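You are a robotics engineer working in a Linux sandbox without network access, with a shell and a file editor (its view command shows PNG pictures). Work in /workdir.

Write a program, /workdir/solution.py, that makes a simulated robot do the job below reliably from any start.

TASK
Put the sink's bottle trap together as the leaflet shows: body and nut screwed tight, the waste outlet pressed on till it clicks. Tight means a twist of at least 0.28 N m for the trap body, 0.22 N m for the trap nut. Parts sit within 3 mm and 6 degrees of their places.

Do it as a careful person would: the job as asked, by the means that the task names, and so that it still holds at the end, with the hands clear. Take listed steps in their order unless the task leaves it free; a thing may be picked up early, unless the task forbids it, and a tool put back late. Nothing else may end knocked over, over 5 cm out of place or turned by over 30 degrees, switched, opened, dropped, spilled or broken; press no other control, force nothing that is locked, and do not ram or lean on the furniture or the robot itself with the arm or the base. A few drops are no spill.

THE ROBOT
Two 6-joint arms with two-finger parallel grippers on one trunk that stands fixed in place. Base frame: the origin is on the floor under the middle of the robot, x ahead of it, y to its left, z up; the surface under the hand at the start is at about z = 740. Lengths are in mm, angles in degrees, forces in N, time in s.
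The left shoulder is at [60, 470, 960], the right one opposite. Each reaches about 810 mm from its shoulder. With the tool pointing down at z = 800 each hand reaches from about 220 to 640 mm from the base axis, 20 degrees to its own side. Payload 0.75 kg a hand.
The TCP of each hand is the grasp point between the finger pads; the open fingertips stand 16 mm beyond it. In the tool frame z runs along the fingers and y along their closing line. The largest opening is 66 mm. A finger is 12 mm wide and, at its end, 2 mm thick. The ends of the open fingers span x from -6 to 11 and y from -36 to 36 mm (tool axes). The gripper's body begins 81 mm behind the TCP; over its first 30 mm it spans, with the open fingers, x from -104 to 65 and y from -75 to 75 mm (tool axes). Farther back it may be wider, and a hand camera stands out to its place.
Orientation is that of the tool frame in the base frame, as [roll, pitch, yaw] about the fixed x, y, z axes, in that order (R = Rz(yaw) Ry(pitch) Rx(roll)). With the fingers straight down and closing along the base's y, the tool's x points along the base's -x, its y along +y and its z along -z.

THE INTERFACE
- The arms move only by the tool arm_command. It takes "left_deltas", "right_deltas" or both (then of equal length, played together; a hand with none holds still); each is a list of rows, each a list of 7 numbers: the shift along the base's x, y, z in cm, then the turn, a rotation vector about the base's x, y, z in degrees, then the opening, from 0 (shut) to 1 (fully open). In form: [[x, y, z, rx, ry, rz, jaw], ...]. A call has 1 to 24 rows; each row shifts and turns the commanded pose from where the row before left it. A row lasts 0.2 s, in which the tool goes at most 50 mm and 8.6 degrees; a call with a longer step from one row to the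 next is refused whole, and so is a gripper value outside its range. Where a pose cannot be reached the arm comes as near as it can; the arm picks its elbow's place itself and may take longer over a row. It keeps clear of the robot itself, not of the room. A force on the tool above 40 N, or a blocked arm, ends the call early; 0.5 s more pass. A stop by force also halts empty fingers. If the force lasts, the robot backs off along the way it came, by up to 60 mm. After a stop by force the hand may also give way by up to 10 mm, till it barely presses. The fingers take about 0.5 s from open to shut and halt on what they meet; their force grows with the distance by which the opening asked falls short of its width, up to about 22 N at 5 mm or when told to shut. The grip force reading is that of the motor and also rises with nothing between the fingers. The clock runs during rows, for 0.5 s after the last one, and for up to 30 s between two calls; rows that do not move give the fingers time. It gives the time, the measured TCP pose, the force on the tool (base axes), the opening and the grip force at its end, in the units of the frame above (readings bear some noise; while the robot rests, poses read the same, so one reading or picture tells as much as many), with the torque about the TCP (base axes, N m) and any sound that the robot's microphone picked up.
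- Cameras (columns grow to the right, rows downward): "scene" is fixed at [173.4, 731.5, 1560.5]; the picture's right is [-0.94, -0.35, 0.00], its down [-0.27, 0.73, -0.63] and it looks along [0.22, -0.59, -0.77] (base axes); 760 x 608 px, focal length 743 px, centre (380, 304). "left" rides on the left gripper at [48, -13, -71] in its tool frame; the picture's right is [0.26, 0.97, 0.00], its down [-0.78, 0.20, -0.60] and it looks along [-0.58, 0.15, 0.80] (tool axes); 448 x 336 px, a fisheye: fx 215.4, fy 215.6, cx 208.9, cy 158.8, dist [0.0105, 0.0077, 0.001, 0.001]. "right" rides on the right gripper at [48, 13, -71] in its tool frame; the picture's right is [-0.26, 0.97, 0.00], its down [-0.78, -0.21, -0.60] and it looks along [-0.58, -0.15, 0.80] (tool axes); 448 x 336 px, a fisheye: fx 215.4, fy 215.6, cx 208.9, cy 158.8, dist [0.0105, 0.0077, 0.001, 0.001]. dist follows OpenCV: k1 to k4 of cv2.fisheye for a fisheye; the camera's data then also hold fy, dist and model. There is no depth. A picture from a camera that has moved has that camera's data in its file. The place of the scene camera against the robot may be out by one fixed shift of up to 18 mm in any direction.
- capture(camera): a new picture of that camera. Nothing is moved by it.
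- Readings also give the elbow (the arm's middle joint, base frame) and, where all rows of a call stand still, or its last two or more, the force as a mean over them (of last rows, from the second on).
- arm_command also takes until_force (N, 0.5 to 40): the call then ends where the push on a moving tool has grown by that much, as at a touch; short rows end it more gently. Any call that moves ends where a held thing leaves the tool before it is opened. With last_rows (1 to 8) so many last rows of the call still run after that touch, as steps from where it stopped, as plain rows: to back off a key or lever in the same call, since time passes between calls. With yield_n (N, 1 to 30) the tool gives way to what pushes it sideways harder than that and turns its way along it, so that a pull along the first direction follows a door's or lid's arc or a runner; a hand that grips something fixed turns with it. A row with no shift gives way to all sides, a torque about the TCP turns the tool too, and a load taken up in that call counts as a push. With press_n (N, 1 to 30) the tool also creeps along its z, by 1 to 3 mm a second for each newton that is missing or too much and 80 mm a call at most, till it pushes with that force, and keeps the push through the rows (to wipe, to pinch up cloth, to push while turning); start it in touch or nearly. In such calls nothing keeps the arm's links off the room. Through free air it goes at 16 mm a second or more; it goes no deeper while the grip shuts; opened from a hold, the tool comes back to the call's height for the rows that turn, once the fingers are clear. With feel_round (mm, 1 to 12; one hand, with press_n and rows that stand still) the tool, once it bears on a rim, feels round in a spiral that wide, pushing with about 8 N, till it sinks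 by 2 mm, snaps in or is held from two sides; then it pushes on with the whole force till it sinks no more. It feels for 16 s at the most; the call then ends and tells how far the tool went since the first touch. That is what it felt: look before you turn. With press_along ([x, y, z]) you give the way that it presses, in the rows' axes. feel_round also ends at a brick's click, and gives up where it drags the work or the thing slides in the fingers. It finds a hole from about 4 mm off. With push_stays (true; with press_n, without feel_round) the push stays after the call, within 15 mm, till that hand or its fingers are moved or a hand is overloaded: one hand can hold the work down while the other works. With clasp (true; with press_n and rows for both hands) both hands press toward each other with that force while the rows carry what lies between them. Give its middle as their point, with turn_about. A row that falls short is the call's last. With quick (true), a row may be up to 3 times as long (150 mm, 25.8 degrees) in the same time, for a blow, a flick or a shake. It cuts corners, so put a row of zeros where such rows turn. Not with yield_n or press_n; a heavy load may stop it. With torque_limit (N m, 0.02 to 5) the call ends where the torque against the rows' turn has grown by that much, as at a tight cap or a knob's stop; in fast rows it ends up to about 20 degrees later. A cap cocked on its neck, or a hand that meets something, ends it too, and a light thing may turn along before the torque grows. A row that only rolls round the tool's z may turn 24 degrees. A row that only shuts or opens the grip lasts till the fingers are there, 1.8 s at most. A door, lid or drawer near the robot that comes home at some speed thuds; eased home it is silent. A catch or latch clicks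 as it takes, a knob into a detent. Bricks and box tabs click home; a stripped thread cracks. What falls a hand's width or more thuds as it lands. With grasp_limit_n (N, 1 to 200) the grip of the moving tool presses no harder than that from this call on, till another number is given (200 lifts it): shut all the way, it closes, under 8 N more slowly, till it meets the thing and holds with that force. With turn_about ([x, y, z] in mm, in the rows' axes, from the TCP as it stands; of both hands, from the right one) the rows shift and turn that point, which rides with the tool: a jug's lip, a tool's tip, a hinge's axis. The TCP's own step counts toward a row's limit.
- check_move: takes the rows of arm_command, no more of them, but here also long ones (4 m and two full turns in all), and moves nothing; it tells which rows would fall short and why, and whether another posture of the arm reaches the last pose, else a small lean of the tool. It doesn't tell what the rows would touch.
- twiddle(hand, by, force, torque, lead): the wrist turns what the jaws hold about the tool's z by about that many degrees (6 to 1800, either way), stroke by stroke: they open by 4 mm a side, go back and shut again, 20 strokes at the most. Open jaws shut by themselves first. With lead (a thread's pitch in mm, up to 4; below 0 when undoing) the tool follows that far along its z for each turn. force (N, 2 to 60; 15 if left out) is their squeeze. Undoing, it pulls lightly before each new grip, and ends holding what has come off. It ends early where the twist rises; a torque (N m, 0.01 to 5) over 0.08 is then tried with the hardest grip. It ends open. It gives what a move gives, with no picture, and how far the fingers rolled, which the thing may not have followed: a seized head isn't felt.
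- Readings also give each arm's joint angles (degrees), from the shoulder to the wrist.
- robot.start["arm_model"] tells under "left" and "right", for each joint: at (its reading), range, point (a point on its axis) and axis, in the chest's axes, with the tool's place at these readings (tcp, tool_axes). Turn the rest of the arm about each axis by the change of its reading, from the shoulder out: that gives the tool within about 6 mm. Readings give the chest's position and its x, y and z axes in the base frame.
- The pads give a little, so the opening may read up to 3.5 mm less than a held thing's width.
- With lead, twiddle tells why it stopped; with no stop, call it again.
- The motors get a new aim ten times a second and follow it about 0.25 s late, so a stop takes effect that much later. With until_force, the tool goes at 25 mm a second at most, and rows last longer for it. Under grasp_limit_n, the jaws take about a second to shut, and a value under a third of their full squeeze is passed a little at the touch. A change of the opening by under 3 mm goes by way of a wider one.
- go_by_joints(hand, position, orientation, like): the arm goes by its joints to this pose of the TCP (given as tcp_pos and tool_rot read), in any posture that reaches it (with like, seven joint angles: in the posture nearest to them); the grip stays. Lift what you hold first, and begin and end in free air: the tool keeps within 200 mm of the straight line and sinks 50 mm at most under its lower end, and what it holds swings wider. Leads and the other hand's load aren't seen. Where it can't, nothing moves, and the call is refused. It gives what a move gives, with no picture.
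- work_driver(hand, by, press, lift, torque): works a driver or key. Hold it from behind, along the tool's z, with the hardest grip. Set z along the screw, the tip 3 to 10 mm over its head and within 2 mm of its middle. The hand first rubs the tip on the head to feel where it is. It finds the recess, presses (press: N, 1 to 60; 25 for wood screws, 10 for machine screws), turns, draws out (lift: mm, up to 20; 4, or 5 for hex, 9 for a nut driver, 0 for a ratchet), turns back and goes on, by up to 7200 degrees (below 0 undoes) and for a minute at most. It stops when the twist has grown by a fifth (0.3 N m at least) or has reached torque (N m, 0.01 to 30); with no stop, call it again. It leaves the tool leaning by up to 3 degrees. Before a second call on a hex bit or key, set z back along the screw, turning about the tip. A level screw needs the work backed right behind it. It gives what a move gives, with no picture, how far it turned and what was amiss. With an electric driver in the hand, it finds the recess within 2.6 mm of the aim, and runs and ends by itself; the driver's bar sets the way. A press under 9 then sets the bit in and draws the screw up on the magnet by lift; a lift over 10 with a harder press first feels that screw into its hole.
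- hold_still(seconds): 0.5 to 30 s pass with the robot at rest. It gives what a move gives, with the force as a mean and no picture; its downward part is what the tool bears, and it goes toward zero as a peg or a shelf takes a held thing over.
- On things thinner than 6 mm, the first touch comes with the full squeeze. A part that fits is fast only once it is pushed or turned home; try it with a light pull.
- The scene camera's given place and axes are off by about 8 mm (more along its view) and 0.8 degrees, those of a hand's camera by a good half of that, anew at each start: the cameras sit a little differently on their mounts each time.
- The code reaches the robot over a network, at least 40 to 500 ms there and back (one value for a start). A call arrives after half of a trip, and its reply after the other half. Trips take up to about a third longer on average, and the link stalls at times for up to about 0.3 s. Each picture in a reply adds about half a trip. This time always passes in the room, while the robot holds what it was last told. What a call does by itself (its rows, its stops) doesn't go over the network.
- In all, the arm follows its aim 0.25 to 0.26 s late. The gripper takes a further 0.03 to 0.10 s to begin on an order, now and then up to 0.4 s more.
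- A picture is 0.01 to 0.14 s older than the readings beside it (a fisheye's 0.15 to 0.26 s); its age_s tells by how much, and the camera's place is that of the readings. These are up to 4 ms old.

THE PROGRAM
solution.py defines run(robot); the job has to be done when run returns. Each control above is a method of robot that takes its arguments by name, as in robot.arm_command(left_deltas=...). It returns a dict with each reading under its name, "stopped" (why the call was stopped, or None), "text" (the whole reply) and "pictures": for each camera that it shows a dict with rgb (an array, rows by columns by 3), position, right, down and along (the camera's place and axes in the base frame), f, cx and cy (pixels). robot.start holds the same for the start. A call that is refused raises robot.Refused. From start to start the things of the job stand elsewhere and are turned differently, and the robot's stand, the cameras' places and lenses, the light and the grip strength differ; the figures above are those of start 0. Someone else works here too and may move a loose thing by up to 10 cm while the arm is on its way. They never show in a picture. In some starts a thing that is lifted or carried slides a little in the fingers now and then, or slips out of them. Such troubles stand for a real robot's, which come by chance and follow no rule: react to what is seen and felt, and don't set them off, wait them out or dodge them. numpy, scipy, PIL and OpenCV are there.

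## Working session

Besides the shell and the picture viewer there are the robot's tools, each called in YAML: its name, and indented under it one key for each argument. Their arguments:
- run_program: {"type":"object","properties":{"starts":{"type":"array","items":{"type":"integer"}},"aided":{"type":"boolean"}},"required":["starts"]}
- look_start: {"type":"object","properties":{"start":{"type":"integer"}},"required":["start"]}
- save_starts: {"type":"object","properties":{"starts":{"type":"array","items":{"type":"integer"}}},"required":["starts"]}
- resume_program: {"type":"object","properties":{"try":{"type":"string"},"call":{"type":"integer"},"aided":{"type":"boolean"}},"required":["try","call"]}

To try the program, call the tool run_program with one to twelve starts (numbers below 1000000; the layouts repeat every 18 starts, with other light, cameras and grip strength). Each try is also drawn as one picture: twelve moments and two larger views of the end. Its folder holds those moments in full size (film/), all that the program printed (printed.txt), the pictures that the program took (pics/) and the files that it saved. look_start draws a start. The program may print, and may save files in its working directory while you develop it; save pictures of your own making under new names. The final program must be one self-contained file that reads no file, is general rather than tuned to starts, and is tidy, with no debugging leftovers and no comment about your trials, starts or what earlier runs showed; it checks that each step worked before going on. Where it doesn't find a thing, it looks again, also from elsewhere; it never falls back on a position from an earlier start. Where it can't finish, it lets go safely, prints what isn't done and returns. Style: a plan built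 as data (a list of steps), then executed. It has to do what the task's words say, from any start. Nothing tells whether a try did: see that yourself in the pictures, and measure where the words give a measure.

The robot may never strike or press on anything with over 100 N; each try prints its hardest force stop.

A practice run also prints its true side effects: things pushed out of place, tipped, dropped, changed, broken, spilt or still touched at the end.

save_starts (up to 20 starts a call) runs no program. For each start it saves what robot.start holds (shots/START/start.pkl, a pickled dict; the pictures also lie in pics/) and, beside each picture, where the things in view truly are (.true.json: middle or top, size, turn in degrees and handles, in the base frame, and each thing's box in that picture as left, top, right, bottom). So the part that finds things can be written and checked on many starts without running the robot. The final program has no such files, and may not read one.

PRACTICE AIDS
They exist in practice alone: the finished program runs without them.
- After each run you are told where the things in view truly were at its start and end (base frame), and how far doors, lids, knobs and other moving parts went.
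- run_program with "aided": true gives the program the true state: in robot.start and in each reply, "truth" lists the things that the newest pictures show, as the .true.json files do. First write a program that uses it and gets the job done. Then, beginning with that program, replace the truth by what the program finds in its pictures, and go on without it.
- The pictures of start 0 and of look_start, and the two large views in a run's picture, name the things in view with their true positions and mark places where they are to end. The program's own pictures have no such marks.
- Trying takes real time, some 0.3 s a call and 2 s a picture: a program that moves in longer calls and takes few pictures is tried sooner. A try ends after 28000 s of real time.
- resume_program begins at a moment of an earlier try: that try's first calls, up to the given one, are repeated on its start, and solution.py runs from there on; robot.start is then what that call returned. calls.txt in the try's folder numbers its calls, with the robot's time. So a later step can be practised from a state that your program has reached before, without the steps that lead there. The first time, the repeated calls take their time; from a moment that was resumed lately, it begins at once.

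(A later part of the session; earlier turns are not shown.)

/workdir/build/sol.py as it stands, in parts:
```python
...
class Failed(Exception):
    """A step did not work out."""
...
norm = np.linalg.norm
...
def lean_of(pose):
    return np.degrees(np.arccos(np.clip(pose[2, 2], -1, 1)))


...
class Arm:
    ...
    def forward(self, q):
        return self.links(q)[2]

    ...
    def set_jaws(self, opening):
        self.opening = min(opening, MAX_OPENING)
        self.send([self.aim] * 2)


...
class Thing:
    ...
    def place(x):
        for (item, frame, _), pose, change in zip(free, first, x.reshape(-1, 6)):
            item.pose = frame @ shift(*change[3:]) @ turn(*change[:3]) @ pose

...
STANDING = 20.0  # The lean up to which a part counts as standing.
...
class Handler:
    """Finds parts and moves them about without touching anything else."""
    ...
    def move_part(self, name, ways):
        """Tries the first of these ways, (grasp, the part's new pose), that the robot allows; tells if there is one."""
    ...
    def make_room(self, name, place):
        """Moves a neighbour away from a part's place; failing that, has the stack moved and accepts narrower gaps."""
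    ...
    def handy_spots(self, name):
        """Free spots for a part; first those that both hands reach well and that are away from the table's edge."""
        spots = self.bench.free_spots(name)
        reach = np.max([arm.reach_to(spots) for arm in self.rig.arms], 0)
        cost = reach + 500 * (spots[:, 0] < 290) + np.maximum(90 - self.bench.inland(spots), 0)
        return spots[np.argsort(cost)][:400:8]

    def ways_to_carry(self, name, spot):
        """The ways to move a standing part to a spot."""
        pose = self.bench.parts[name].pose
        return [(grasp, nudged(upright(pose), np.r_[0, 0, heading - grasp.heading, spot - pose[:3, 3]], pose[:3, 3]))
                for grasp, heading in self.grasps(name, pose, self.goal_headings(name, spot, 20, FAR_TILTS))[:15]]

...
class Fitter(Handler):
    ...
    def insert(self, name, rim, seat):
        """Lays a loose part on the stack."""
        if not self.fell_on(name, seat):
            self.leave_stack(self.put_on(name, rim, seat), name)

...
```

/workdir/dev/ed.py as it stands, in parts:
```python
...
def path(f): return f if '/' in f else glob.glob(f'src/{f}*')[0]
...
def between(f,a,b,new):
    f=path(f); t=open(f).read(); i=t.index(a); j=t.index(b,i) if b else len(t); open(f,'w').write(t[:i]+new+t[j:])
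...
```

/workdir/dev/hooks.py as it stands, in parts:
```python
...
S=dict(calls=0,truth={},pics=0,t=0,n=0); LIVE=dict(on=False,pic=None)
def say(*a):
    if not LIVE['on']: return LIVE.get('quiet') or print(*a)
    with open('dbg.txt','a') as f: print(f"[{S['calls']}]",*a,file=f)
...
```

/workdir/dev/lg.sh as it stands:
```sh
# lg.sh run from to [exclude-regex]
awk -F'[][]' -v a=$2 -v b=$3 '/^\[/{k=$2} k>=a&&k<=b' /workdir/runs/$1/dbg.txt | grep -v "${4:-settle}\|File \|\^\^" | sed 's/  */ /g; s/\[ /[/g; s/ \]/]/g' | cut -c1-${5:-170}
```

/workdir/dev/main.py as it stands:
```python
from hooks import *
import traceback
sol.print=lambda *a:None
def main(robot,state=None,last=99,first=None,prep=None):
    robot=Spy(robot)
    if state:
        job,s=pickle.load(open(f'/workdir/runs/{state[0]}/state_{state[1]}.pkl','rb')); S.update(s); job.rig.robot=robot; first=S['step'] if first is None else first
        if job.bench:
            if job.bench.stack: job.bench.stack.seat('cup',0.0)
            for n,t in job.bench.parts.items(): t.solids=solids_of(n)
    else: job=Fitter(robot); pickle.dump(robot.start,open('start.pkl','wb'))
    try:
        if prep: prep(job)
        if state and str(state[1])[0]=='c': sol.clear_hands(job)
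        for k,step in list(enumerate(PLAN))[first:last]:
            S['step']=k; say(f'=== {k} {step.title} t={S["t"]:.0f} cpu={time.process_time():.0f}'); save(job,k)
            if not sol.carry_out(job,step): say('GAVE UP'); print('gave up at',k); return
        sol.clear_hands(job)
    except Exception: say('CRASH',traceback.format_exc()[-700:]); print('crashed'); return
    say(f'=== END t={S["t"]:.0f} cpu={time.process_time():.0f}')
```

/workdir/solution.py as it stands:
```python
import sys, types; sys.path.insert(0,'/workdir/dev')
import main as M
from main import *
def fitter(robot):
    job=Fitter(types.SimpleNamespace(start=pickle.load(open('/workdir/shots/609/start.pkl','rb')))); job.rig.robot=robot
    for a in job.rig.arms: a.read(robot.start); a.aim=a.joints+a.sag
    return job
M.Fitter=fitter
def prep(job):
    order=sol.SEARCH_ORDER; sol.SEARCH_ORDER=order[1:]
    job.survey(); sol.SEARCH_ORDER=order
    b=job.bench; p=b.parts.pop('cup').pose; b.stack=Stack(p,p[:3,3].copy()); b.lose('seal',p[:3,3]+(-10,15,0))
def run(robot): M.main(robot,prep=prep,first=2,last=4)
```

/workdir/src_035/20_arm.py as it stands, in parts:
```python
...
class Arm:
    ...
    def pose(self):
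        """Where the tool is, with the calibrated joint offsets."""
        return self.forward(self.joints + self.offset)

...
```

```bash
cd /workdir && sh dev/lg.sh 038_start609 0 400 'travel\|settle\|  stack\|  load\|REPLY' 200 | head -90
```

```text
[39] offsets [(array([-1. , 0.2, -0.3, 1.1, 1.5, -1.]), 26), (array([1. , -0.2, 0.5, -1.2, -1.9, 0.6]), 17)]
[39] find nut 0.90 [337.8 40.8 740.] err [0.8 -0.2 0.]
[39] find cup 0.78 [445.4 82.2 740.] err [1.4 2.2 0.]
[39] find pipe 0.85 [359.7 -212.9 740.] err [2.7 1.1 -4.]
[39] find body 0.78 [399.4 260.1 740.] err [-2.2 2. -4.]
[39] find washer 0.73 [213.7 14. 740.] err [2.7 -1. 0.]
[39] find outlet 0.77 [529.6 -219.6 740.] err [2.6 2.4 0.]
[39] find sieve 0.75 [396.6 -333.3 740.] err [4.6 1.7 0.]
[39] === 2 lay the seal on the cup t=244 cpu=26
[46] sits seal 0.24 0.19 0.30 seal [448. 126.] z738 yaw4 t57 | cup [444. 80.] z740 yaw-38 t0
[56] strange [(array([467.5, 22.5]), 0.07), (array([637.5, -97.5]), 0.07), (array([677.5, 367.5]), 0.05), (array([442.5, 220.]), 0.05)]
[65] recognise seal [(35, 10.0), (31, 20.0), (28, 20.0), (26, 20.0), (26, 10.0)] seal [448. 126.] z738 yaw4 t57
[76] recognise seal [(32, 40.0), (28, 40.0), (27, 20.0), (26, 40.0), (26, 20.0)] seal [448. 126.] z738 yaw4 t57
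[87] recognise seal [(27, 50.0), (23, 40.0), (22, 30.0), (21, 30.0), (20, 40.0)] seal [448. 126.] z738 yaw4 t57
[96] recognise seal [(36, 20.0), (35, 30.0), (35, 20.0), (34, 10.0), (33, 30.0)] seal [448. 126.] z738 yaw4 t57
[105] recognise seal [(52, 10.0), (50, 0.0), (43, 10.0), (42, 40.0), (42, 30.0)] seal [448. 126.] z738 yaw4 t57
[142] strange [(array([625. , 352.5]), 0.14), (array([560., 310.]), 0.11), (array([307.5, 252.5]), 0.11), (array([652.5, -95.]), 0.1)]
[151] recognise seal [(28, 40.0), (28, 10.0), (27, 40.0), (27, 30.0), (26, 30.0)] seal [448. 126.] z738 yaw4 t57
[160] recognise seal [(35, 30.0), (34, 40.0), (32, 30.0), (31, 40.0), (31, 10.0)] seal [448. 126.] z738 yaw4 t57
[169] recognise seal [(31, 10.0), (29, 30.0), (28, 30.0), (28, 20.0), (27, 10.0)] seal [448. 126.] z738 yaw4 t57
[169] grasps [0.3]
[170] move nut to [310. -50. 740.] lean 0 to 0 at 9
[170] grasp nut left tilt 0 heading -57 bank 0 nut [337. 41.] z740 yaw-98 t0
[172] sight nut moved [-1.2 1.4 0.2] err [-0.2 1.3 0.2] tilt [0. -0.5] q 0.95 219
[179] sight nut moved [-0.2 0.5 0.2] err [-0.4 1.7 0.4] tilt [-0. -0.6] q 0.95 235
[184] shut nut 47.6 miss [-2.1 1.6 -0.3] F [1.3 -2.9 -0.6]
[195] sight nut moved [-0. -0.1 0.] err [1.1 1.5 0.3] tilt [-0.1 -0.2] q 0.96 215
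[195] TROUBLE the seal can't be seen
[208] sits seal 0.17 0.17 0.19 seal [448. 126.] z738 yaw4 t57 | cup [444. 80.] z740 yaw-38 t0
[218] strange [(array([467.5, 25.]), 0.08), (array([642.5, -100.]), 0.07), (array([677.5, 367.5]), 0.05), (array([425. , 137.5]), 0.05)]
[227] recognise seal [(47, 10.0), (42, 10.0), (39, 10.0), (29, 10.0), (27, 10.0)] seal [448. 126.] z738 yaw4 t57
[238] recognise seal [(27, 40.0), (23, 30.0), (23, 20.0), (23, 10.0), (22, 20.0)] seal [448. 126.] z738 yaw4 t57
[249] recognise seal [(24, 40.0), (23, 40.0), (22, 10.0), (21, 40.0), (21, 30.0)] seal [448. 126.] z738 yaw4 t57
[258] recognise seal [(37, 20.0), (36, 30.0), (36, 20.0), (35, 20.0), (34, 20.0)] seal [448. 126.] z738 yaw4 t57
[267] recognise seal [(49, 0.0), (44, 50.0), (44, 40.0), (43, 30.0), (39, 30.0)] seal [448. 126.] z738 yaw4 t57
[304] strange [(array([627.5, 355.]), 0.15), (array([560., 310.]), 0.12), (array([307.5, 252.5]), 0.11), (array([652.5, -95.]), 0.1)]
[313] recognise seal [(27, 40.0), (26, 40.0), (26, 10.0), (24, 20.0), (23, 30.0)] seal [448. 126.] z738 yaw4 t57
[322] recognise seal [(35, 30.0), (34, 40.0), (32, 30.0), (31, 30.0), (31, 10.0)] seal [448. 126.] z738 yaw4 t57
[331] recognise seal [(32, 20.0), (31, 10.0), (28, 30.0), (28, 20.0), (26, 20.0)] seal [448. 126.] z738 yaw4 t57
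[331] TROUBLE the seal can't be seen
[336] site [350. 40. 740.] cost 2.4 4.1 reach [518.7 586.7]
[354] gripped cup 56.6 miss [-0.6 -1.5 1.5]
[375] strange [(array([642.5, -100.]), 0.07), (array([677.5, 367.5]), 0.05), (array([440. , 217.5]), 0.05), (array([275. , 387.5]), 0.03)]
[384] recognise seal [(91, 0.0), (90, 0.0)] seal [452. 118.] z740 yaw14 t0
[384] grasps [1.9]
[385] grasp seal left tilt 0 heading -74 bank 0 seal [452. 118.] z740 yaw14 t0
[387] sight seal moved [0.2 0.7 0.1] err [-0.2 3.4 -0.4] tilt [-0.3 -0.5] q 0.92 233
[389] sight seal moved [-0.3 0.4 0.2] err [-0.5 3.9 -0.1] tilt [-0.2 -0.3] q 0.96 246
[399] shut seal 57.4 miss [1.9 0. 0.8] F [-10.3 8. 14.5]
```

```bash
cd /workdir && cat > /tmp/e.py <<'EOF'
import sys; sys.path.insert(0,'/workdir/dev')
from ed import *
between('60','    def make_room(self, name, place):','    def handy_spots','''    def make_room(self, name, place):
        """Moves a neighbour away from a part's place; failing that, has the stack moved and accepts narrower gaps."""
        parts, stack = self.bench.parts, self.bench.stack
        to_stack = norm(stack.pose[:2, 3] - place[:2]) if stack else np.inf
        for gap, other in sorted((norm(thing.pose[:2, 3] - place[:2]), other) for other, thing in parts.items()):
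            if other != name and gap < min(140, to_stack + 60) and lean_of(parts[other].pose) < STANDING:
                spots = [spot for spot in self.handy_spots(other) if norm(spot[:2] - place[:2]) > 180]
                if self.move_part(other, (way for spot in spots for way in self.ways_to_carry(other, spot))):
                    return
        if to_stack < 170:
            stack.in_the_way = True
        self.least_gap /= 2

''')
EOF
python3 /tmp/e.py && python3 dev/build.py && python3 dev/lint.py | tail -1; sed -n 110,247p src/20_arm.py
```

```text
long [] lines 2053
        q = self.inverse(pose)
        q[1] += gap / self.jacobian(q, apply(pose, point))[5, 1]
        return self.forward(q)

    def play(self, q):
        return JOINT_PLAY * [1, np.clip(self.reach_to(self.forward(q)[:3, 3]) / 490, 0.5, 1.2), 1, 1, 1, 1]

    def rows(self, aims):
        poses = [self.forward(q) for q in (self.aim, *aims)]
        return [[*((b[:3, 3] - a[:3, 3]) / 10).tolist(), *turn_of(b @ inv(a)).tolist(),
                 float(self.opening / MAX_OPENING)] for a, b in zip(poses, poses[1:])]

    def allows(self, poses):
        """Whether the robot would let the tool go through these poses."""
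        corners = [self.aim] + [self.joints_for(pose) + self.sag for pose in poses]
        aims = [q for a, b in zip(corners, corners[1:]) for q in np.linspace(a, b, 24 // len(poses) + 1)[1:]]
        try:
            reply = self.rig.robot.check_move(**{self.side + "_deltas": self.rows(aims)})
        except self.rig.robot.Refused:
            return False
        return "every row is in reach" in reply["text"]

    def restate_aim(self):
        """Gives the robot the aim as a whole pose; rows are only steps, and a stop changes what they start from."""
        pose = self.forward(self.aim)
        angles = Rotation.from_matrix(pose[:3, :3]).as_euler("xyz", degrees=True)
        with suppress(self.rig.robot.Refused):
            self.read(self.rig.robot.go_by_joints(hand=self.side, position=pose[:3, 3].tolist(),
                                                  orientation=angles.tolist(), like=np.insert(self.aim, 2, 0).tolist()))
            self.adrift, self.sag = False, JOINT_SAG.copy()

    def send(self, aims):
        """Commands these joint aims, one row each."""
        rows = self.rows(aims)
        #D q0, a0 = self.joints, self.aim
        for first in range(0, len(rows), 24):
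            reply = self.rig.command(self, rows[first:first + 24])
            self.aim = np.array(aims[:first + 24][-1])
            if reply["stopped"] or "out of reach" in reply["text"]:
                self.aim = self.joints + (0 if reply["stopped"] else self.sag)
                self.adrift = self.rig.other(self).adrift = True
                raise Failed(f"the {self.side} arm stopped short: {reply['stopped'] or 'out of reach'}")
        #D moves(self, q0, aims, a0)

    def follow(self, path, learn=True):
        """Leads the joints along a path; each aim runs ahead of its joint by that joint's play."""
        start = before = self.joints
        lead, aims = self.aim - before, [self.aim]
        way = np.zeros(6)
        for q in path:
            moving = np.abs(q - before) > 0.12
            way = np.where(moving, np.sign(q - before), way)
            before = np.where(moving, q, before)
            lead = np.where(moving, self.sag + way * self.play(q), lead)
            for aim in past_straight_wrist(aims[-1], q + lead):
                a, b = self.forward(aims[-1]), self.forward(aim)
                count = int(max(norm(b[:3, 3] - a[:3, 3]) / 45, norm(turn_of(b @ inv(a))) / 8)) + 1
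                aims.extend(np.linspace(aims[-1], aim, count + 1)[1:])
        self.send(aims[1:] + aims[-1:])
        if learn:
            seen = self.aim - self.joints - way * self.play(self.joints)
            self.sag += 0.4 * (seen - self.sag) * (np.abs(self.joints - start) > 1.0)

    def line(self, goal, step=30.0, learn=True):
        """Moves the tool straight to a pose, by about step mm a row."""
        now = self.pose
        change = np.r_[turn_of(goal @ inv(now)), goal[:3, 3] - now[:3, 3]]
        count = int(max(norm(change[3:]) / step, norm(change[:3]) / 6.5)) + 1
        self.follow([self.joints_for(nudged(now, change * (k + 1) / count, now[:3, 3])) for k in range(count)], learn)

    def settle(self, goal, point=TIPS, within=0.8, gap=None):
        """Creeps to a pose till a point of the tool is within so many mm of its place.

        With a gap, the shoulder rests and the aim is a pose about that much higher, from which it can sink there.
        """
        for _ in range(8):
            at = apply(self.pose, point)
            slopes = self.jacobian(self.joints + self.offset, at)
            miss = np.r_[turn_of(goal @ inv(self.pose)), apply(goal, point) - at]
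            if gap:
                arc = np.r_[slopes[:5, 1] / slopes[5, 1], 0]
                slopes, miss = slopes - np.outer(arc, slopes[5]), miss - arc * miss[5]
                slopes[:, 1], miss[5] = 0, np.clip(miss[5] + gap, -2, 4)
            weight = 1 / np.array([1.6, 1.6, 5, within, within, 3 if gap else within])
            miss *= weight
            if max(norm(miss[:3]), norm(miss[3:5]), abs(miss[5])) <= 1:
                break
            change = self.fewest_joints(weight[:, None] * slopes, miss)
            way, play = np.sign(change), self.play(self.joints)
            lead = np.clip(way * (self.aim - self.joints - self.sag), play - 0.12, play + 0.7)
            aim = np.where(way != 0, self.joints + self.sag + way * lead + 0.8 * change, self.aim)
            self.send(np.linspace(self.aim, aim, 4)[1:])
        #D say('    settle', _, miss / weight)

    @staticmethod
    def fewest_joints(slopes, miss):
        """A joint change that removes the miss and leaves alone the joints that hardly help."""
        options = []
        for choice in range(1, 64):
            used = (choice >> np.arange(6)) & 1
            part = slopes * used
            change = np.linalg.solve(part.T @ part + 0.1 * np.eye(6), part.T @ miss) * used
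            options.append((-norm(part @ change - miss) ** 2 - 0.1 * norm(change) ** 2 - 0.12 * used.sum(), change))
        return best_of(options)

    def sink(self, depth):
        """Lowers the tool by the shoulder alone, which leaves the other joints where they are."""
        slope = self.jacobian(self.joints, self.pose[:3, 3])[5, 1]
        first, last = self.aim.copy(), self.aim.copy()
        first[1] = max(first[1], self.joints[1] + self.sag[1] + self.play(self.joints)[1] - 0.1)
        last[1] = first[1] - max(depth, 0) / slope
        self.send([(self.aim + first) / 2, *np.linspace(first, last, int(max(depth, 0) / 1.5) + 2)])

    def press(self, force):
        """Bears down from the shoulder with this force; the other joints keep their angles."""
        held, height = self.joints, self.pose[2, 3]
        for _ in range(10):
            missing = force - self.force[2]
            #D say('    press', self.force, apply(self.pose, TIPS), 'lag', self.aim - self.joints)
            if missing < 1.5 or self.pose[2, 3] < height - 7:
                break
            aim = self.aim + 0.7 * (held - self.joints) * (0, 0, 1, 0, 1, 0)
            aim[1] += min(0.1 * missing, 0.6)
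            self.send([(self.aim + aim) / 2, aim, aim, aim])

    def ease(self):
        """Stops pushing and twisting."""
        aim = self.joints + self.sag
        self.send([(self.aim + aim) / 2, aim, aim])

    def roll(self, by):
        """Turns the wrist alone; a positive angle is clockwise from above."""
        aim = self.aim + self.sense * by * np.eye(6)[5]
        self.send([*np.linspace(self.aim, aim, int(abs(by) / 20) + 2)[1:], aim, aim])

    def set_jaws(self, opening):
        self.opening = min(opening, MAX_OPENING)
        self.send([self.aim] * 2)
```

```bash
cd /workdir && cat > dev/sol_slip.py <<'EOF'
import sys; sys.path.insert(0,'/workdir/dev')
from main import *
SETS=[['seal','body','pipe','washer'],['pipe','nut','outlet','sieve'],['body','washer','nut','sieve'],['seal','washer','outlet','sieve'],['seal','body','nut','outlet'],['body','pipe','washer','nut']]
ORDER=dict(seal=2,body=3,pipe=5,washer=6,nut=7,outlet=9,sieve=10)
def run(robot):
    s=int(os.getcwd().split('start')[-1]); r=np.random.default_rng(s); todo=list(SETS[s%6]); last=max(ORDER[n] for n in todo)+1
    travel=Handler.travel
    def slipping(job,arm,goal):
        f=sys._getframe(1)
        if S['calls']>1150: raise RuntimeError('too long')
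        if f.f_code.co_name=='put_on' and f.f_locals['name'] in todo:
            name=f.f_locals['name']; todo.remove(name); d=r.uniform(0,120)
            def follow(path,learn=True):
                del arm.follow
                far=[norm((arm.forward(q+arm.offset)@arm.grip-job.bench.stack.pose)[:2,3]) for q in path]
                k=next((k for k,x in enumerate(far) if x<d),len(path)-1)
                arm.follow(path[:k+1]); at=(arm.pose@arm.grip)[:3,3]; arm.set_jaws(66); arm.set_jaws(0)
                say('--- dropped',name,'from',at,'stack',job.bench.stack.pose[:2,3]); raise Failed('slip')
            arm.follow=follow
        return travel(job,arm,goal)
    Handler.travel=slipping
    main(robot,last=last)
EOF
cp dev/sol_slip.py solution.py; rm -rf src_039; cp -r src src_039
```

```text
(no output)
```

run_program:
  starts: [600,601,602,603,604,605,606,607,608,609,610,611]
  aided: true

```text
start 600: the program ran to its end; ended at 2285 s after 1151 calls; force stops 0; side effects: trap pipe is still touched; picture: runs/039_start600/film.png
truly, at the start (base frame, mm): trap cup middle [317.0, -11.0, 773.0], turned 124.0 degrees; black trap seal middle [391.0, 270.0, 754.0], turned -96.0 degrees; inlet pipe middle [436.0, 31.0, 790.0], turned -102.0 degrees; red washer middle [310.0, 71.0, 744.0], turned -147.0 degrees; waste sieve middle [382.0, -234.0, 762.0], turned -43.0 degrees; trap body middle [548.0, 177.0, 786.0], turned 30.0 degrees; trap nut middle [627.0, -141.0, 752.0], turned -23.0 degrees; waste outlet middle [567.0, -324.0, 761.0], turned 58.0 degrees; blue tray middle [452.0, 228.0, 746.0], turned -96.0 degrees; blue tray middle [458.0, -175.0, 746.0], turned -90.0 degrees; bottle trap leaflet middle [751.0, 127.0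, 873.0], turned -82.0 degrees
truly, at the end (base frame, mm): trap cup middle [381.0, -153.0, 777.0], turned -66.0 degrees; black trap seal middle [381.0, -152.0, 798.0], turned 59.0 degrees; inlet pipe middle [336.0, 4.0, 809.0], turned 172.0 degrees; red washer middle [527.0, -7.0, 744.0], turned -63.0 degrees; waste sieve middle [382.0, -234.0, 762.0], turned -43.0 degrees; trap body middle [390.0, -164.0, 842.0], turned -53.0 degrees; trap nut middle [627.0, -141.0, 752.0], turned -23.0 degrees; waste outlet middle [567.0, -324.0, 761.0], turned 58.0 degrees; blue tray middle [458.0, -175.0, 746.0], turned -90.0 degrees; blue tray middle [542.0, 232.0, 746.0], turned -101.0 degrees
crashed

start 601: the program ran to its end; ended at 1782 s after 867 calls; force stops 0; side effects: none; picture: runs/039_start601/film.png
truly, at the start (base frame, mm): trap cup middle [296.0, 179.0, 773.0], turned 90.0 degrees; black trap seal middle [260.0, 401.0, 754.0], turned -83.0 degrees; inlet pipe middle [455.0, 187.0, 790.0], turned 140.0 degrees; red washer middle [318.0, 321.0, 748.0], turned -104.0 degrees; waste sieve middle [405.0, 115.0, 758.0], turned 129.0 degrees; trap body middle [359.0, 500.0, 782.0], turned -135.0 degrees; trap nut middle [527.0, 24.0, 752.0], turned 100.0 degrees; waste outlet middle [444.0, -146.0, 761.0], turned 6.0 degrees; blue tray middle [358.0, -25.0, 746.0], turned -90.0 degrees; blue tray middle [328.0, 374.0, 746.0], turned -83.0 degrees; bottle trap leaflet middle [660.0, 312.0, 873.0], turned -106.0 degrees
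truly, at the end (base frame, mm): trap cup middle [345.0, 15.0, 777.0], turned -27.0 degrees; black trap seal middle [345.0, 14.0, 798.0], turned 151.0 degrees; inlet pipe middle [345.0, 15.0, 890.0], turned 56.0 degrees; waste sieve middle [345.0, 14.0, 963.0], turned 56.0 degrees; trap body middle [349.0, 28.0, 842.0], turned 74.0 degrees; trap nut middle [345.0, 15.0, 885.0], turned 17.0 degrees; waste outlet middle [345.0, 15.0, 945.0], turned -26.0 degrees; blue tray middle [328.0, 374.0, 746.0], turned -83.0 degrees; bottle trap leaflet middle [660.0, 312.0, 873.0], turned -106.0 degrees; blue tray middle [359.0, -26.0, 746.0], turned -90.0 degrees

start 602: the program ran to its end; ended at 1834 s after 1041 calls; force stops 0; side effects: none; picture: runs/039_start602/film.png
truly, at the start (base frame, mm): trap cup middle [463.0, 209.0, 773.0], turned -28.0 degrees; black trap seal middle [266.0, 414.0, 754.0], turned -94.0 degrees; inlet pipe middle [372.0, 234.0, 790.0], turned -29.0 degrees; red washer middle [405.0, 107.0, 744.0], turned 162.0 degrees; waste sieve middle [345.0, -8.0, 762.0], turned -29.0 degrees; trap body middle [376.0, 320.0, 786.0], turned 173.0 degrees; trap nut middle [310.0, 87.0, 752.0], turned 108.0 degrees; waste outlet middle [506.0, -116.0, 761.0], turned -4.0 degrees; blue tray middle [358.0, -25.0, 746.0], turned -90.0 degrees; blue tray middle [329.0, 375.0, 746.0], turned -94.0 degrees; bottle trap leaflet middle [646.0, 311.0, 873.0], turned -92.0 degrees
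truly, at the end (base frame, mm): trap cup middle [362.0, -162.0, 773.0], turned -28.0 degrees; black trap seal middle [362.0, -162.0, 794.0], turned -100.0 degrees; inlet pipe middle [363.0, -162.0, 886.0], turned -56.0 degrees; waste sieve middle [363.0, -162.0, 959.0], turned 26.0 degrees; trap body middle [370.0, -174.0, 838.0], turned -56.0 degrees; trap nut middle [362.0, -162.0, 881.0], turned -168.0 degrees; waste outlet middle [363.0, -162.0, 941.0], turned 52.0 degrees; blue tray middle [328.0, 376.0, 746.0], turned -93.0 degrees; bottle trap leaflet middle [646.0, 311.0, 873.0], turned -92.0 degrees; blue tray middle [360.0, -28.0, 746.0], turned -90.0 degrees

start 603: the program ran to its end; ended at 1911 s after 1135 calls; force stops 0; side effects: trap washer on the floor; picture: runs/039_start603/film.png
truly, at the start (base frame, mm): trap cup middle [388.0, 147.0, 773.0], turned -169.0 degrees; black trap seal middle [341.0, 361.0, 754.0], turned -93.0 degrees; inlet pipe middle [612.0, -89.0, 790.0], turned -156.0 degrees; red washer middle [292.0, 211.0, 744.0], turned 61.0 degrees; waste sieve middle [423.0, -184.0, 758.0], turned -168.0 degrees; trap body middle [420.0, 255.0, 786.0], turned -20.0 degrees; trap nut middle [563.0, -208.0, 752.0], turned -85.0 degrees; waste outlet middle [579.0, 110.0, 761.0], turned -175.0 degrees; blue tray middle [404.0, 323.0, 746.0], turned -93.0 degrees; blue tray middle [458.0, -75.0, 746.0], turned -90.0 degrees
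truly, at the end (base frame, mm): trap cup middle [371.0, 60.0, 773.0], turned 109.0 degrees; black trap seal middle [371.0, 60.0, 794.0], turned 51.0 degrees; inlet pipe middle [371.0, 60.0, 886.0], turned -46.0 degrees; waste sieve middle [423.0, -184.0, 758.0], turned -168.0 degrees; trap body middle [362.0, 72.0, 838.0], turned 128.0 degrees; waste outlet middle [579.0, 110.0, 761.0], turned -175.0 degrees; blue tray middle [404.0, 323.0, 746.0], turned -93.0 degrees; blue tray middle [458.0, -75.0, 746.0], turned -90.0 degrees
gave up at 6

start 604: the program ran to its end; ended at 442 s after 247 calls; force stops 0; side effects: none; picture: runs/039_start604/film.png
truly, at the start (base frame, mm): trap cup middle [523.0, 5.0, 773.0], turned 81.0 degrees; black trap seal middle [337.0, 316.0, 754.0], turned -88.0 degrees; inlet pipe middle [302.0, 27.0, 790.0], turned 137.0 degrees; red washer middle [516.0, 146.0, 744.0], turned -91.0 degrees; waste sieve middle [389.0, 28.0, 758.0], turned -137.0 degrees; trap body middle [443.0, 346.0, 786.0], turned 2.0 degrees; trap nut middle [357.0, 109.0, 752.0], turned -123.0 degrees; waste outlet middle [570.0, -106.0, 761.0], turned 43.0 degrees; blue tray middle [347.0, -145.0, 746.0], turned -96.0 degrees; blue tray middle [403.0, 283.0, 746.0], turned -88.0 degrees; bottle trap leaflet middle [717.0, 203.0, 873.0], turned -88.0 degrees
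truly, at the end (base frame, mm): trap cup middle [367.0, -178.0, 777.0], turned 59.0 degrees; black trap seal middle [339.0, -173.0, 785.0], turned 81.0 degrees; inlet pipe middle [302.0, 27.0, 790.0], turned 137.0 degrees; red washer middle [516.0, 146.0, 744.0], turned -91.0 degrees; waste sieve middle [389.0, 28.0, 758.0], turned -137.0 degrees; trap body middle [443.0, 346.0, 786.0], turned 2.0 degrees; trap nut middle [357.0, 109.0, 752.0], turned -123.0 degrees; waste outlet middle [570.0, -106.0, 761.0], turned 43.0 degrees; blue tray middle [403.0, 283.0, 746.0], turned -88.0 degrees; blue tray middle [348.0, -144.0, 746.0], turned -96.0 degrees
gave up at 2

start 605: the program ran to its end; ended at 415 s after 218 calls; force stops 0; side effects: trap body on the floor; picture: runs/039_start605/film.png
truly, at the start (base frame, mm): trap cup middle [595.0, 206.0, 773.0], turned -126.0 degrees; black trap seal middle [450.0, 434.0, 754.0], turned -94.0 degrees; inlet pipe middle [451.0, -58.0, 794.0], turned 131.0 degrees; red washer middle [428.0, 246.0, 744.0], turned 168.0 degrees; waste sieve middle [385.0, 132.0, 758.0], turned 103.0 degrees; trap body middle [600.0, 432.0, 786.0], turned -19.0 degrees; trap nut middle [461.0, -171.0, 752.0], turned 34.0 degrees; waste outlet middle [523.0, -51.0, 765.0], turned 91.0 degrees; blue tray middle [518.0, -22.0, 746.0], turned -90.0 degrees
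truly, at the end (base frame, mm): trap cup middle [349.0, -13.0, 773.0], turned -157.0 degrees; black trap seal middle [350.0, -13.0, 794.0], turned -63.0 degrees; inlet pipe middle [451.0, -58.0, 794.0], turned 131.0 degrees; red washer middle [428.0, 246.0, 744.0], turned 168.0 degrees; waste sieve middle [385.0, 132.0, 758.0], turned 103.0 degrees; trap body middle [303.0, 364.0, 25.0], turned -67.0 degrees; blue tray middle [512.0, 395.0, 746.0], turned -94.0 degrees
gave up at 3

start 606: the program ran to its end; ended at 1125 s after 682 calls; force stops 0; side effects: none; picture: runs/039_start606/film.png
truly, at the start (base frame, mm): trap cup middle [512.0, 49.0, 773.0], turned 14.0 degrees; black trap seal middle [366.0, 317.0, 754.0], turned -96.0 degrees; inlet pipe middle [555.0, -107.0, 790.0], turned 172.0 degrees; red washer middle [304.0, 118.0, 744.0], turned -44.0 degrees; waste sieve middle [424.0, -79.0, 762.0], turned -180.0 degrees; trap body middle [401.0, 96.0, 782.0], turned 43.0 degrees; trap nut middle [283.0, 14.0, 752.0], turned 72.0 degrees; waste outlet middle [527.0, -283.0, 761.0], turned 81.0 degrees; blue tray middle [427.0, 275.0, 746.0], turned -96.0 degrees; blue tray middle [408.0, -125.0, 746.0], turned -90.0 degrees; bottle trap leaflet middle [706.0, 223.0, 873.0], turned -82.0 degrees
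truly, at the end (base frame, mm): trap cup middle [339.0, -166.0, 777.0], turned -54.0 degrees; black trap seal middle [339.0, -166.0, 798.0], turned -179.0 degrees; inlet pipe middle [339.0, -167.0, 890.0], turned 78.0 degrees; red washer middle [339.0, -167.0, 888.0], turned -24.0 degrees; waste sieve middle [491.0, 46.0, 758.0], turned 131.0 degrees; trap body middle [347.0, -178.0, 842.0], turned -56.0 degrees; trap nut middle [283.0, 14.0, 752.0], turned 72.0 degrees; waste outlet middle [527.0, -283.0, 761.0], turned 81.0 degrees; blue tray middle [427.0, 275.0, 746.0], turned -96.0 degrees; blue tray middle [408.0, -125.0, 746.0], turned -90.0 degrees

start 607: the program ran to its end; ended at 2023 s after 1092 calls; force stops 0; side effects: trap nut on the floor; picture: runs/039_start607/film.png
truly, at the start (base frame, mm): trap cup middle [396.0, 90.0, 773.0], turned 177.0 degrees; black trap seal middle [284.0, 345.0, 754.0], turned -88.0 degrees; inlet pipe middle [443.0, -189.0, 790.0], turned -138.0 degrees; red washer middle [234.0, 153.0, 744.0], turned 23.0 degrees; waste sieve middle [301.0, 43.0, 758.0], turned -135.0 degrees; trap body middle [400.0, 299.0, 786.0], turned 100.0 degrees; trap nut middle [475.0, 127.0, 752.0], turned -169.0 degrees; waste outlet middle [333.0, -204.0, 761.0], turned 87.0 degrees; blue tray middle [351.0, 312.0, 746.0], turned -88.0 degrees; blue tray middle [358.0, -75.0, 746.0], turned -90.0 degrees; bottle trap leaflet middle [654.0, 253.0, 873.0], turned -90.0 degrees
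truly, at the end (base frame, mm): trap cup middle [408.0, 65.0, 773.0], turned -112.0 degrees; black trap seal middle [408.0, 65.0, 794.0], turned -22.0 degrees; inlet pipe middle [408.0, 65.0, 886.0], turned 109.0 degrees; red washer middle [408.0, 65.0, 884.0], turned -161.0 degrees; waste sieve middle [301.0, 43.0, 758.0], turned -135.0 degrees; trap body middle [399.0, 76.0, 838.0], turned 131.0 degrees; waste outlet middle [333.0, -204.0, 761.0], turned 87.0 degrees; blue tray middle [351.0, 312.0, 746.0], turned -88.0 degrees; blue tray middle [358.0, -75.0, 746.0], turned -90.0 degrees; bottle trap leaflet middle [654.0, 253.0, 873.0], turned -90.0 degrees
gave up at 7

start 608: the program ran to its end; ended at 1968 s after 1072 calls; force stops 0; side effects: none; picture: runs/039_start608/film.png
truly, at the start (base frame, mm): trap cup middle [312.0, 80.0, 773.0], turned 30.0 degrees; black trap seal middle [293.0, 343.0, 754.0], turned -86.0 degrees; inlet pipe middle [446.0, 126.0, 790.0], turned 86.0 degrees; red washer middle [300.0, 161.0, 744.0], turned 88.0 degrees; waste sieve middle [455.0, -226.0, 758.0], turned 112.0 degrees; trap body middle [356.0, 252.0, 786.0], turned -173.0 degrees; trap nut middle [509.0, -31.0, 752.0], turned 143.0 degrees; waste outlet middle [349.0, -243.0, 761.0], turned -165.0 degrees; blue tray middle [361.0, 313.0, 746.0], turned -86.0 degrees; blue tray middle [317.0, -68.0, 746.0], turned -88.0 degrees; bottle trap leaflet middle [671.0, 260.0, 873.0], turned -102.0 degrees
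truly, at the end (base frame, mm): trap cup middle [452.0, 95.0, 773.0], turned 146.0 degrees; black trap seal middle [453.0, 95.0, 794.0], turned 77.0 degrees; waste sieve middle [455.0, 99.0, 963.0], turned 155.0 degrees; trap body middle [458.0, 108.0, 838.0], turned 65.0 degrees; trap nut middle [452.0, 95.0, 881.0], turned 149.0 degrees; waste outlet middle [453.0, 95.0, 941.0], turned -121.0 degrees; blue tray middle [360.0, 313.0, 746.0], turned -87.0 degrees; blue tray middle [317.0, -68.0, 746.0], turned -88.0 degrees; bottle trap leaflet middle [671.0, 260.0, 873.0], turned -102.0 degrees

start 609: the program ran to its end; ended at 503 s after 261 calls; force stops 1, the hardest at 40 N; side effects: none; picture: runs/039_start609/film.png
truly, at the start (base frame, mm): trap cup middle [459.0, 2.0, 773.0], turned -41.0 degrees; black trap seal middle [307.0, 259.0, 754.0], turned -80.0 degrees; inlet pipe middle [357.0, -214.0, 794.0], turned 81.0 degrees; red washer middle [211.0, 15.0, 744.0], turned 88.0 degrees; waste sieve middle [392.0, -335.0, 758.0], turned -102.0 degrees; trap body middle [413.0, 267.0, 786.0], turned 38.0 degrees; trap nut middle [337.0, 41.0, 752.0], turned -98.0 degrees; waste outlet middle [527.0, -222.0, 761.0], turned 13.0 degrees; blue tray middle [358.0, -175.0, 746.0], turned -90.0 degrees; blue tray middle [377.0, 236.0, 746.0], turned -80.0 degrees; bottle trap leaflet middle [670.0, 129.0, 873.0], turned -88.0 degrees
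truly, at the end (base frame, mm): trap cup middle [334.0, 67.0, 773.0], turned 87.0 degrees; black trap seal middle [409.0, 140.0, 759.0], turned -55.0 degrees; inlet pipe middle [357.0, -214.0, 794.0], turned 81.0 degrees; red washer middle [211.0, 15.0, 744.0], turned 88.0 degrees; waste sieve middle [392.0, -335.0, 758.0], turned -102.0 degrees; trap body middle [390.0, 187.0, 771.0], turned -27.0 degrees; trap nut middle [320.0, -22.0, 752.0], turned -111.0 degrees; waste outlet middle [527.0, -222.0, 761.0], turned 13.0 degrees; blue tray middle [377.0, 236.0, 746.0], turned -80.0 degrees; blue tray middle [358.0, -175.0, 746.0], turned -90.0 degrees
gave up at 2

start 610: the program ran to its end; ended at 427 s after 222 calls; force stops 0; side effects: none; picture: runs/039_start610/film.png
truly, at the start (base frame, mm): trap cup middle [327.0, 172.0, 773.0], turned -84.0 degrees; black trap seal middle [402.0, 371.0, 754.0], turned -94.0 degrees; inlet pipe middle [540.0, 77.0, 790.0], turned -17.0 degrees; red washer middle [337.0, 61.0, 744.0], turned -107.0 degrees; waste sieve middle [425.0, -60.0, 762.0], turned 112.0 degrees; trap body middle [455.0, 120.0, 782.0], turned -74.0 degrees; trap nut middle [462.0, -231.0, 752.0], turned -74.0 degrees; waste outlet middle [555.0, 151.0, 761.0], turned -100.0 degrees; blue tray middle [453.0, -78.0, 746.0], turned -91.0 degrees; blue tray middle [464.0, 332.0, 746.0], turned -94.0 degrees
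truly, at the end (base frame, mm): trap cup middle [344.0, 166.0, 773.0], turned 7.0 degrees; black trap seal middle [337.0, 262.0, 751.0], turned 64.0 degrees; inlet pipe middle [540.0, 77.0, 790.0], turned -17.0 degrees; red washer middle [337.0, 61.0, 744.0], turned -107.0 degrees; waste sieve middle [425.0, -60.0, 762.0], turned 112.0 degrees; trap body middle [455.0, 120.0, 782.0], turned -74.0 degrees; trap nut middle [462.0, -231.0, 752.0], turned -74.0 degrees; waste outlet middle [555.0, 151.0, 761.0], turned -100.0 degrees; blue tray middle [464.0, 332.0, 746.0], turned -94.0 degrees; blue tray middle [453.0, -78.0, 746.0], turned -91.0 degrees
gave up at 2

start 611: the program ran to its end; ended at 1563 s after 791 calls; force stops 0; side effects: none; picture: runs/039_start611/film.png
truly, at the start (base frame, mm): trap cup middle [491.0, 200.0, 773.0], turned 139.0 degrees; black trap seal middle [356.0, 432.0, 754.0], turned -93.0 degrees; inlet pipe middle [575.0, -33.0, 790.0], turned 118.0 degrees; red washer middle [346.0, 241.0, 744.0], turned -63.0 degrees; waste sieve middle [291.0, 146.0, 758.0], turned 154.0 degrees; trap body middle [459.0, 447.0, 786.0], turned 86.0 degrees; trap nut middle [423.0, -189.0, 752.0], turned 116.0 degrees; waste outlet middle [397.0, 156.0, 761.0], turned -78.0 degrees; blue tray middle [408.0, -25.0, 746.0], turned -90.0 degrees; blue tray middle [419.0, 393.0, 746.0], turned -93.0 degrees
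truly, at the end (base frame, mm): trap cup middle [346.0, 8.0, 777.0], turned -64.0 degrees; black trap seal middle [346.0, 8.0, 798.0], turned 138.0 degrees; inlet pipe middle [346.0, 8.0, 890.0], turned -14.0 degrees; waste sieve middle [291.0, 146.0, 758.0], turned 154.0 degrees; trap body middle [340.0, 21.0, 842.0], turned 114.0 degrees; trap nut middle [346.0, 8.0, 885.0], turned -180.0 degrees; waste outlet middle [473.0, -69.0, 765.0], turned -63.0 degrees; blue tray middle [419.0, 393.0, 746.0], turned -93.0 degrees; bottle trap leaflet middle [706.0, 287.0, 873.0], turned -101.0 degrees; blue tray middle [408.0, -25.0, 746.0], turned -90.0 degrees
```

```bash
cd /workdir; for s in 604 609 610; do echo "## $s"; sh dev/lg.sh 039_start$s 80 300 'travel\|settle\|  stack\|  load\|REPLY\|strange\|press' 170 | head -48; done
```

```text
## 604
[83] shut seal 57.8 miss [1.4 -1.2 0.8] F [-0.9 1. -0.3]
[94] sight seal moved [-0.3 1.2 -2.2] err [3.4 0.7 3.7] tilt [0.1 0.2] q 0.97 237
[94] grasps [2.]
[97] grasp seal right tilt 0 heading 58 bank 0 seal [287. -104.] z744 yaw86 t0
[99] sight seal moved [-1.1 -2.5 -2.] err [2.3 -1.8 1.7] tilt [0.1 0.2] q 0.97 244
[101] sight seal moved [0.2 0.1 0.] err [2.4 -1.7 1.7] tilt [0. -0.] q 0.97 246
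[104] shut seal 57.7 miss [-0.1 -0.3 0.7] F [0.3 -1.4 7.4]
[108] --- dropped seal from [344.5 -176. 854.5] stack [367.9 -180.5]
[108] TROUBLE slip
[119] sits seal 0.48 0.11 0.29 seal [339. -173.] z754 yaw81 t84 | cup [367. -178.] z744 yaw59 t0
[138] recognise seal [(31, 30.0), (28, 20.0), (27, 30.0), (26, 30.0), (26, 20.0)] seal [339. -173.] z754 yaw81 t84
[148] recognise seal [(14, 40.0), (13, 10.0), (12, 30.0), (11, 20.0), (11, 10.0)] seal [339. -173.] z754 yaw81 t84
[158] recognise seal [(26, 30.0), (23, 10.0), (22, 30.0), (21, 20.0), (21, 10.0)] seal [339. -173.] z754 yaw81 t84
[205] recognise seal [(38, 30.0), (37, 20.0), (35, 30.0), (35, 10.0), (34, 30.0)] seal [339. -173.] z754 yaw81 t84
[214] recognise seal [(30, 40.0), (28, 40.0), (28, 20.0), (27, 40.0), (27, 20.0)] seal [339. -173.] z754 yaw81 t84
[225] recognise seal [(54, 30.0), (52, 30.0), (49, 30.0), (47, 50.0), (34, 40.0)] seal [339. -173.] z754 yaw81 t84
[225] grasps [inf]
[225] grasps [inf]
[225] grasps [inf]
[225] grasps [inf]
[225] grasps [inf]
[225] grasps [inf]
[225] grasps [inf]
[225] grasps [inf]
[225] grasps [inf]
[225] grasps [inf]
[225] grasps []
[225] grasps [inf]
[225] grasps [inf]
[225] grasps [inf]
[225] grasps [inf]
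[225] grasps [inf]
[225] grasps [inf]
[225] grasps [inf]
[225] grasps [inf]
[225] grasps [inf]
[225] grasps [inf]
[225] grasps [inf]
[225] grasps [inf]
[225] grasps [inf]
[225] grasps [inf]
[225] grasps [inf]
[225] grasps [inf]
[225] grasps [inf]
[225] grasps [inf]
[225] grasps [inf]
[225] grasps []
[225] grasps [inf]
## 609
[83] --- dropped seal from [402.7 152.9 861.7] stack [445.1 86.]
[83] TROUBLE slip
[106] recognise seal [(37, 20.0), (35, 20.0), (34, 30.0), (34, 20.0), (33, 20.0)] seal [406. 143.] z737 yaw-62 t27
[152] recognise seal [(78, 30.0), (77, 30.0), (52, 20.0), (32, 30.0), (32, 10.0)] seal [406. 143.] z737 yaw-62 t27
[152] grasps [inf]
[152] grasps [inf]
[152] grasps [inf]
[152] grasps [inf]
[152] grasps [inf]
[152] grasps [inf]
[152] grasps [inf]
[152] grasps [inf]
[152] grasps [inf]
[152] grasps [inf]
[152] grasps [inf]
[152] grasps [inf]
[152] grasps [inf]
[152] grasps [inf]
[152] grasps [inf]
[152] grasps [inf]
[152] grasps []
[152] grasps [inf]
[152] grasps [inf]
[152] grasps [inf]
[152] grasps []
[152] grasps []
[152] grasps [inf]
[152] grasps [inf]
[152] grasps [inf]
[152] grasps [inf]
[152] grasps [inf]
[152] grasps [inf]
[152] grasps [inf]
[152] grasps [inf]
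[152] grasps [inf]
[152] grasps [inf]
[152] grasps [inf]
[152] grasps [inf]
[152] grasps [inf]
[152] grasps [inf]
[152] grasps [inf]
[152] grasps [inf]
[152] grasps [inf]
[152] grasps [inf]
[152] grasps [inf]
[152] grasps [inf]
[152] grasps [inf]
[152] grasps [inf]
## 610
[83] --- dropped seal from [344.9 229.2 853.5] stack [347.2 196.]
[83] TROUBLE slip
[106] recognise seal [(82, 20.0), (81, 20.0), (75, 20.0), (36, 20.0)] seal [337. 262.] z736 yaw64 t160
[106] grasps [inf]
[106] grasps [inf]
[106] grasps [inf]
[106] grasps [inf]
[106] grasps [inf]
[106] grasps [inf]
[106] grasps [inf]
[106] grasps [inf]
[106] grasps [inf]
[106] grasps [inf]
[106] grasps [inf]
[106] grasps []
[106] grasps [inf]
[106] grasps [inf]
[106] grasps []
[106] grasps []
[106] grasps [inf]
[106] grasps [inf]
[106] grasps [inf]
[106] grasps [inf]
[106] grasps [inf]
[106] grasps []
[106] grasps [inf]
[106] grasps []
[106] grasps [inf]
[106] grasps [inf]
[106] grasps [inf]
[106] grasps []
[106] grasps []
[106] grasps []
[106] grasps [inf]
[106] grasps []
[106] grasps [inf]
[106] grasps []
[106] grasps [inf]
[106] grasps []
[106] grasps []
[106] grasps [inf]
[106] grasps []
[106] grasps [inf]
[106] grasps [inf]
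[106] grasps [inf]
[106] grasps [inf]
[106] grasps [inf]
[106] grasps [inf]
```

```bash
cd /workdir && X='travel\|settle\|  stack\|  load\|REPLY\|strange\|press\|grasps'; sh dev/lg.sh 039_start604 225 300 "$X" 170 | head -20; echo; sh dev/lg.sh 039_start609 152 300 "$X" 170 | head -40; echo; sh dev/lg.sh 039_start610 106 300 "$X" 170 | head -30; for s in 604 609 610; do ls runs/039_start$s | grep state | tr '\n' ' '; echo; done; cat dev/tile.py dev/vv.py
```

```text
[225] recognise seal [(54, 30.0), (52, 30.0), (49, 30.0), (47, 50.0), (34, 40.0)] seal [339. -173.] z754 yaw81 t84
[225] TROUBLE no hand can get at the seal
[231] TROUBLE no hand can get at the seal
[235] TROUBLE no hand can get at the seal
[239] TROUBLE no hand can get at the seal
[243] TROUBLE no hand can get at the seal
[247] GAVE UP

[152] recognise seal [(78, 30.0), (77, 30.0), (52, 20.0), (32, 30.0), (32, 10.0)] seal [406. 143.] z737 yaw-62 t27
[153] move body to [290. -50. 740.] lean 0 to 0 at 72
[153] grasp body left tilt 0 heading -32 bank 0 body [384. 216.] z744 yaw34 t0
[155] sight body moved [0.6 -2.8 2.] err [27.4 49.8 2.] tilt [-0.1 0.] yaw 2 q 0.17 213
[155] TROUBLE no hand can get at the seal
[161] move nut to [320. -20. 740.] lean 0 to 0 at 9
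[161] grasp nut left tilt 0 heading -57 bank 0 nut [337. 41.] z740 yaw-98 t0
[163] sight nut moved [-0.6 0.9 0.2] err [-0.5 2. 0.2] tilt [-0. -0.4] q 0.95 212
[168] sight nut moved [-0.4 0.4 1.9] err [-0.9 2.4 2.] tilt [-0.1 -0.5] q 0.90 239
[175] shut nut 48.0 miss [0.5 -0.5 0.2] F [2.7 -4.9 -0.5]
[185] sight nut moved [0.2 -0.4 0.] err [0.4 1.8 1.] tilt [-0.1 -0.4] q 0.95 216
[185] TROUBLE no hand can get at the seal
[190] TROUBLE no hand can get at the seal
[194] site [350. 50. 740.] cost 5.8 7.4 reach [510.4 595.4]
[209] gripped cup 57.0 miss [0.4 0.1 0.2]
[220] TROUBLE no hand can get at the seal
[226] site [350. 230. 744.] cost 6.4 8.1 reach [376.4 757.7]
[240] gripped cup 56.4 miss [1.1 0.2 1.1]
[242] TROUBLE the left arm stopped short: stopped in row 20 (left hand): the force on the tool passed its limit at 40 N (the readings are from after the stop); the comman
[261] GAVE UP

[106] recognise seal [(82, 20.0), (81, 20.0), (75, 20.0), (36, 20.0)] seal [337. 262.] z736 yaw64 t160
[106] TROUBLE no hand can get at the seal
[111] site [350. 160. 740.] cost 6.4 7.7 reach [424.5 693.5]
[124] gripped cup 57.0 miss [-0.8 -2.1 -0.7]
[133] TROUBLE no hand can get at the seal
[139] site [350. 160. 740.] cost 6.4 7.7 reach [424.5 693.5]
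[152] gripped cup 56.6 miss [-0.2 0.5 -0.1]
[161] TROUBLE no hand can get at the seal
[167] site [350. 160. 740.] cost 6.4 7.7 reach [424.5 693.5]
[178] gripped cup 56.4 miss [-1.2 -0.6 -0.5]
[187] TROUBLE no hand can get at the seal
[193] site [350. 160. 740.] cost 6.4 7.7 reach [424.5 693.5]
[207] gripped cup 56.5 miss [0. -0.3 0.1]
[216] TROUBLE no hand can get at the seal
[222] GAVE UP
state_0.pkl state_1.pkl state_2.pkl state_c108.pkl state_c225.pkl state_c231.pkl state_c235.pkl state_c239.pkl state_c243.pkl 
state_0.pkl state_1.pkl state_2.pkl state_c155.pkl state_c185.pkl state_c190.pkl state_c220.pkl state_c242.pkl state_c83.pkl 
state_0.pkl state_1.pkl state_2.pkl state_c106.pkl state_c133.pkl state_c161.pkl state_c187.pkl state_c216.pkl state_c83.pkl 
import cv2, numpy as np, sys
def tile(ims, cols, scale=1.0, labels=None):
    ims=[cv2.resize(i,None,fx=scale,fy=scale,interpolation=cv2.INTER_AREA if scale<1 else cv2.INTER_CUBIC) for i in ims]
    h=max(i.shape[0] for i in ims); w=max(i.shape[1] for i in ims)
    rows=(len(ims)+cols-1)//cols
    out=np.zeros((rows*h,cols*w,3),np.uint8)
    for k,i in enumerate(ims):
        if i.ndim==2: i=cv2.cvtColor(i,cv2.COLOR_GRAY2BGR)
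        out[(k//cols)*h:(k//cols)*h+i.shape[0],(k%cols)*w:(k%cols)*w+i.shape[1]]=i
        if labels: 
            cv2.putText(out,str(labels[k]),((k%cols)*w+3,(k//cols)*h+14),0,0.5,(0,0,0),3)
            cv2.putText(out,str(labels[k]),((k%cols)*w+3,(k//cols)*h+14),0,0.5,(0,255,255),1)
    return out
if __name__=='__main__':
    out,cols,scale=sys.argv[1],int(sys.argv[2]),float(sys.argv[3])
    fs=sys.argv[4:]
    cv2.imwrite(out,tile([cv2.imread(f) for f in fs],cols,scale,[f.replace('/pics','').replace('.png','')[-30:] for f in fs]))
import sys,glob,cv2,numpy as np,os
# vv.py run:call,call,a-b ...  -> view/s.png
for f in glob.glob('/workdir/view/*'): os.remove(f)
ims=[]
for a in sys.argv[1:]:
    d,cs=a.split(':'); F={int(f[-8:-4]):f for f in glob.glob(f'/workdir/runs/{d}/v[0-9]*.jpg')}
    for c in cs.split(','):
        ks=[max(F)] if c=='last' else [k for k in sorted(F) if int(c.split('-')[0])<=k<=int(c.split('-')[-1])]
        ims+=[cv2.imread(F[k]) for k in ks]
n=min(4,len(ims)); ims+=[0*ims[0]]*(-len(ims)%n)
cv2.imwrite('/workdir/view/s.png',np.vstack([np.hstack(ims[i:i+n]) for i in range(0,len(ims),n)]))
```

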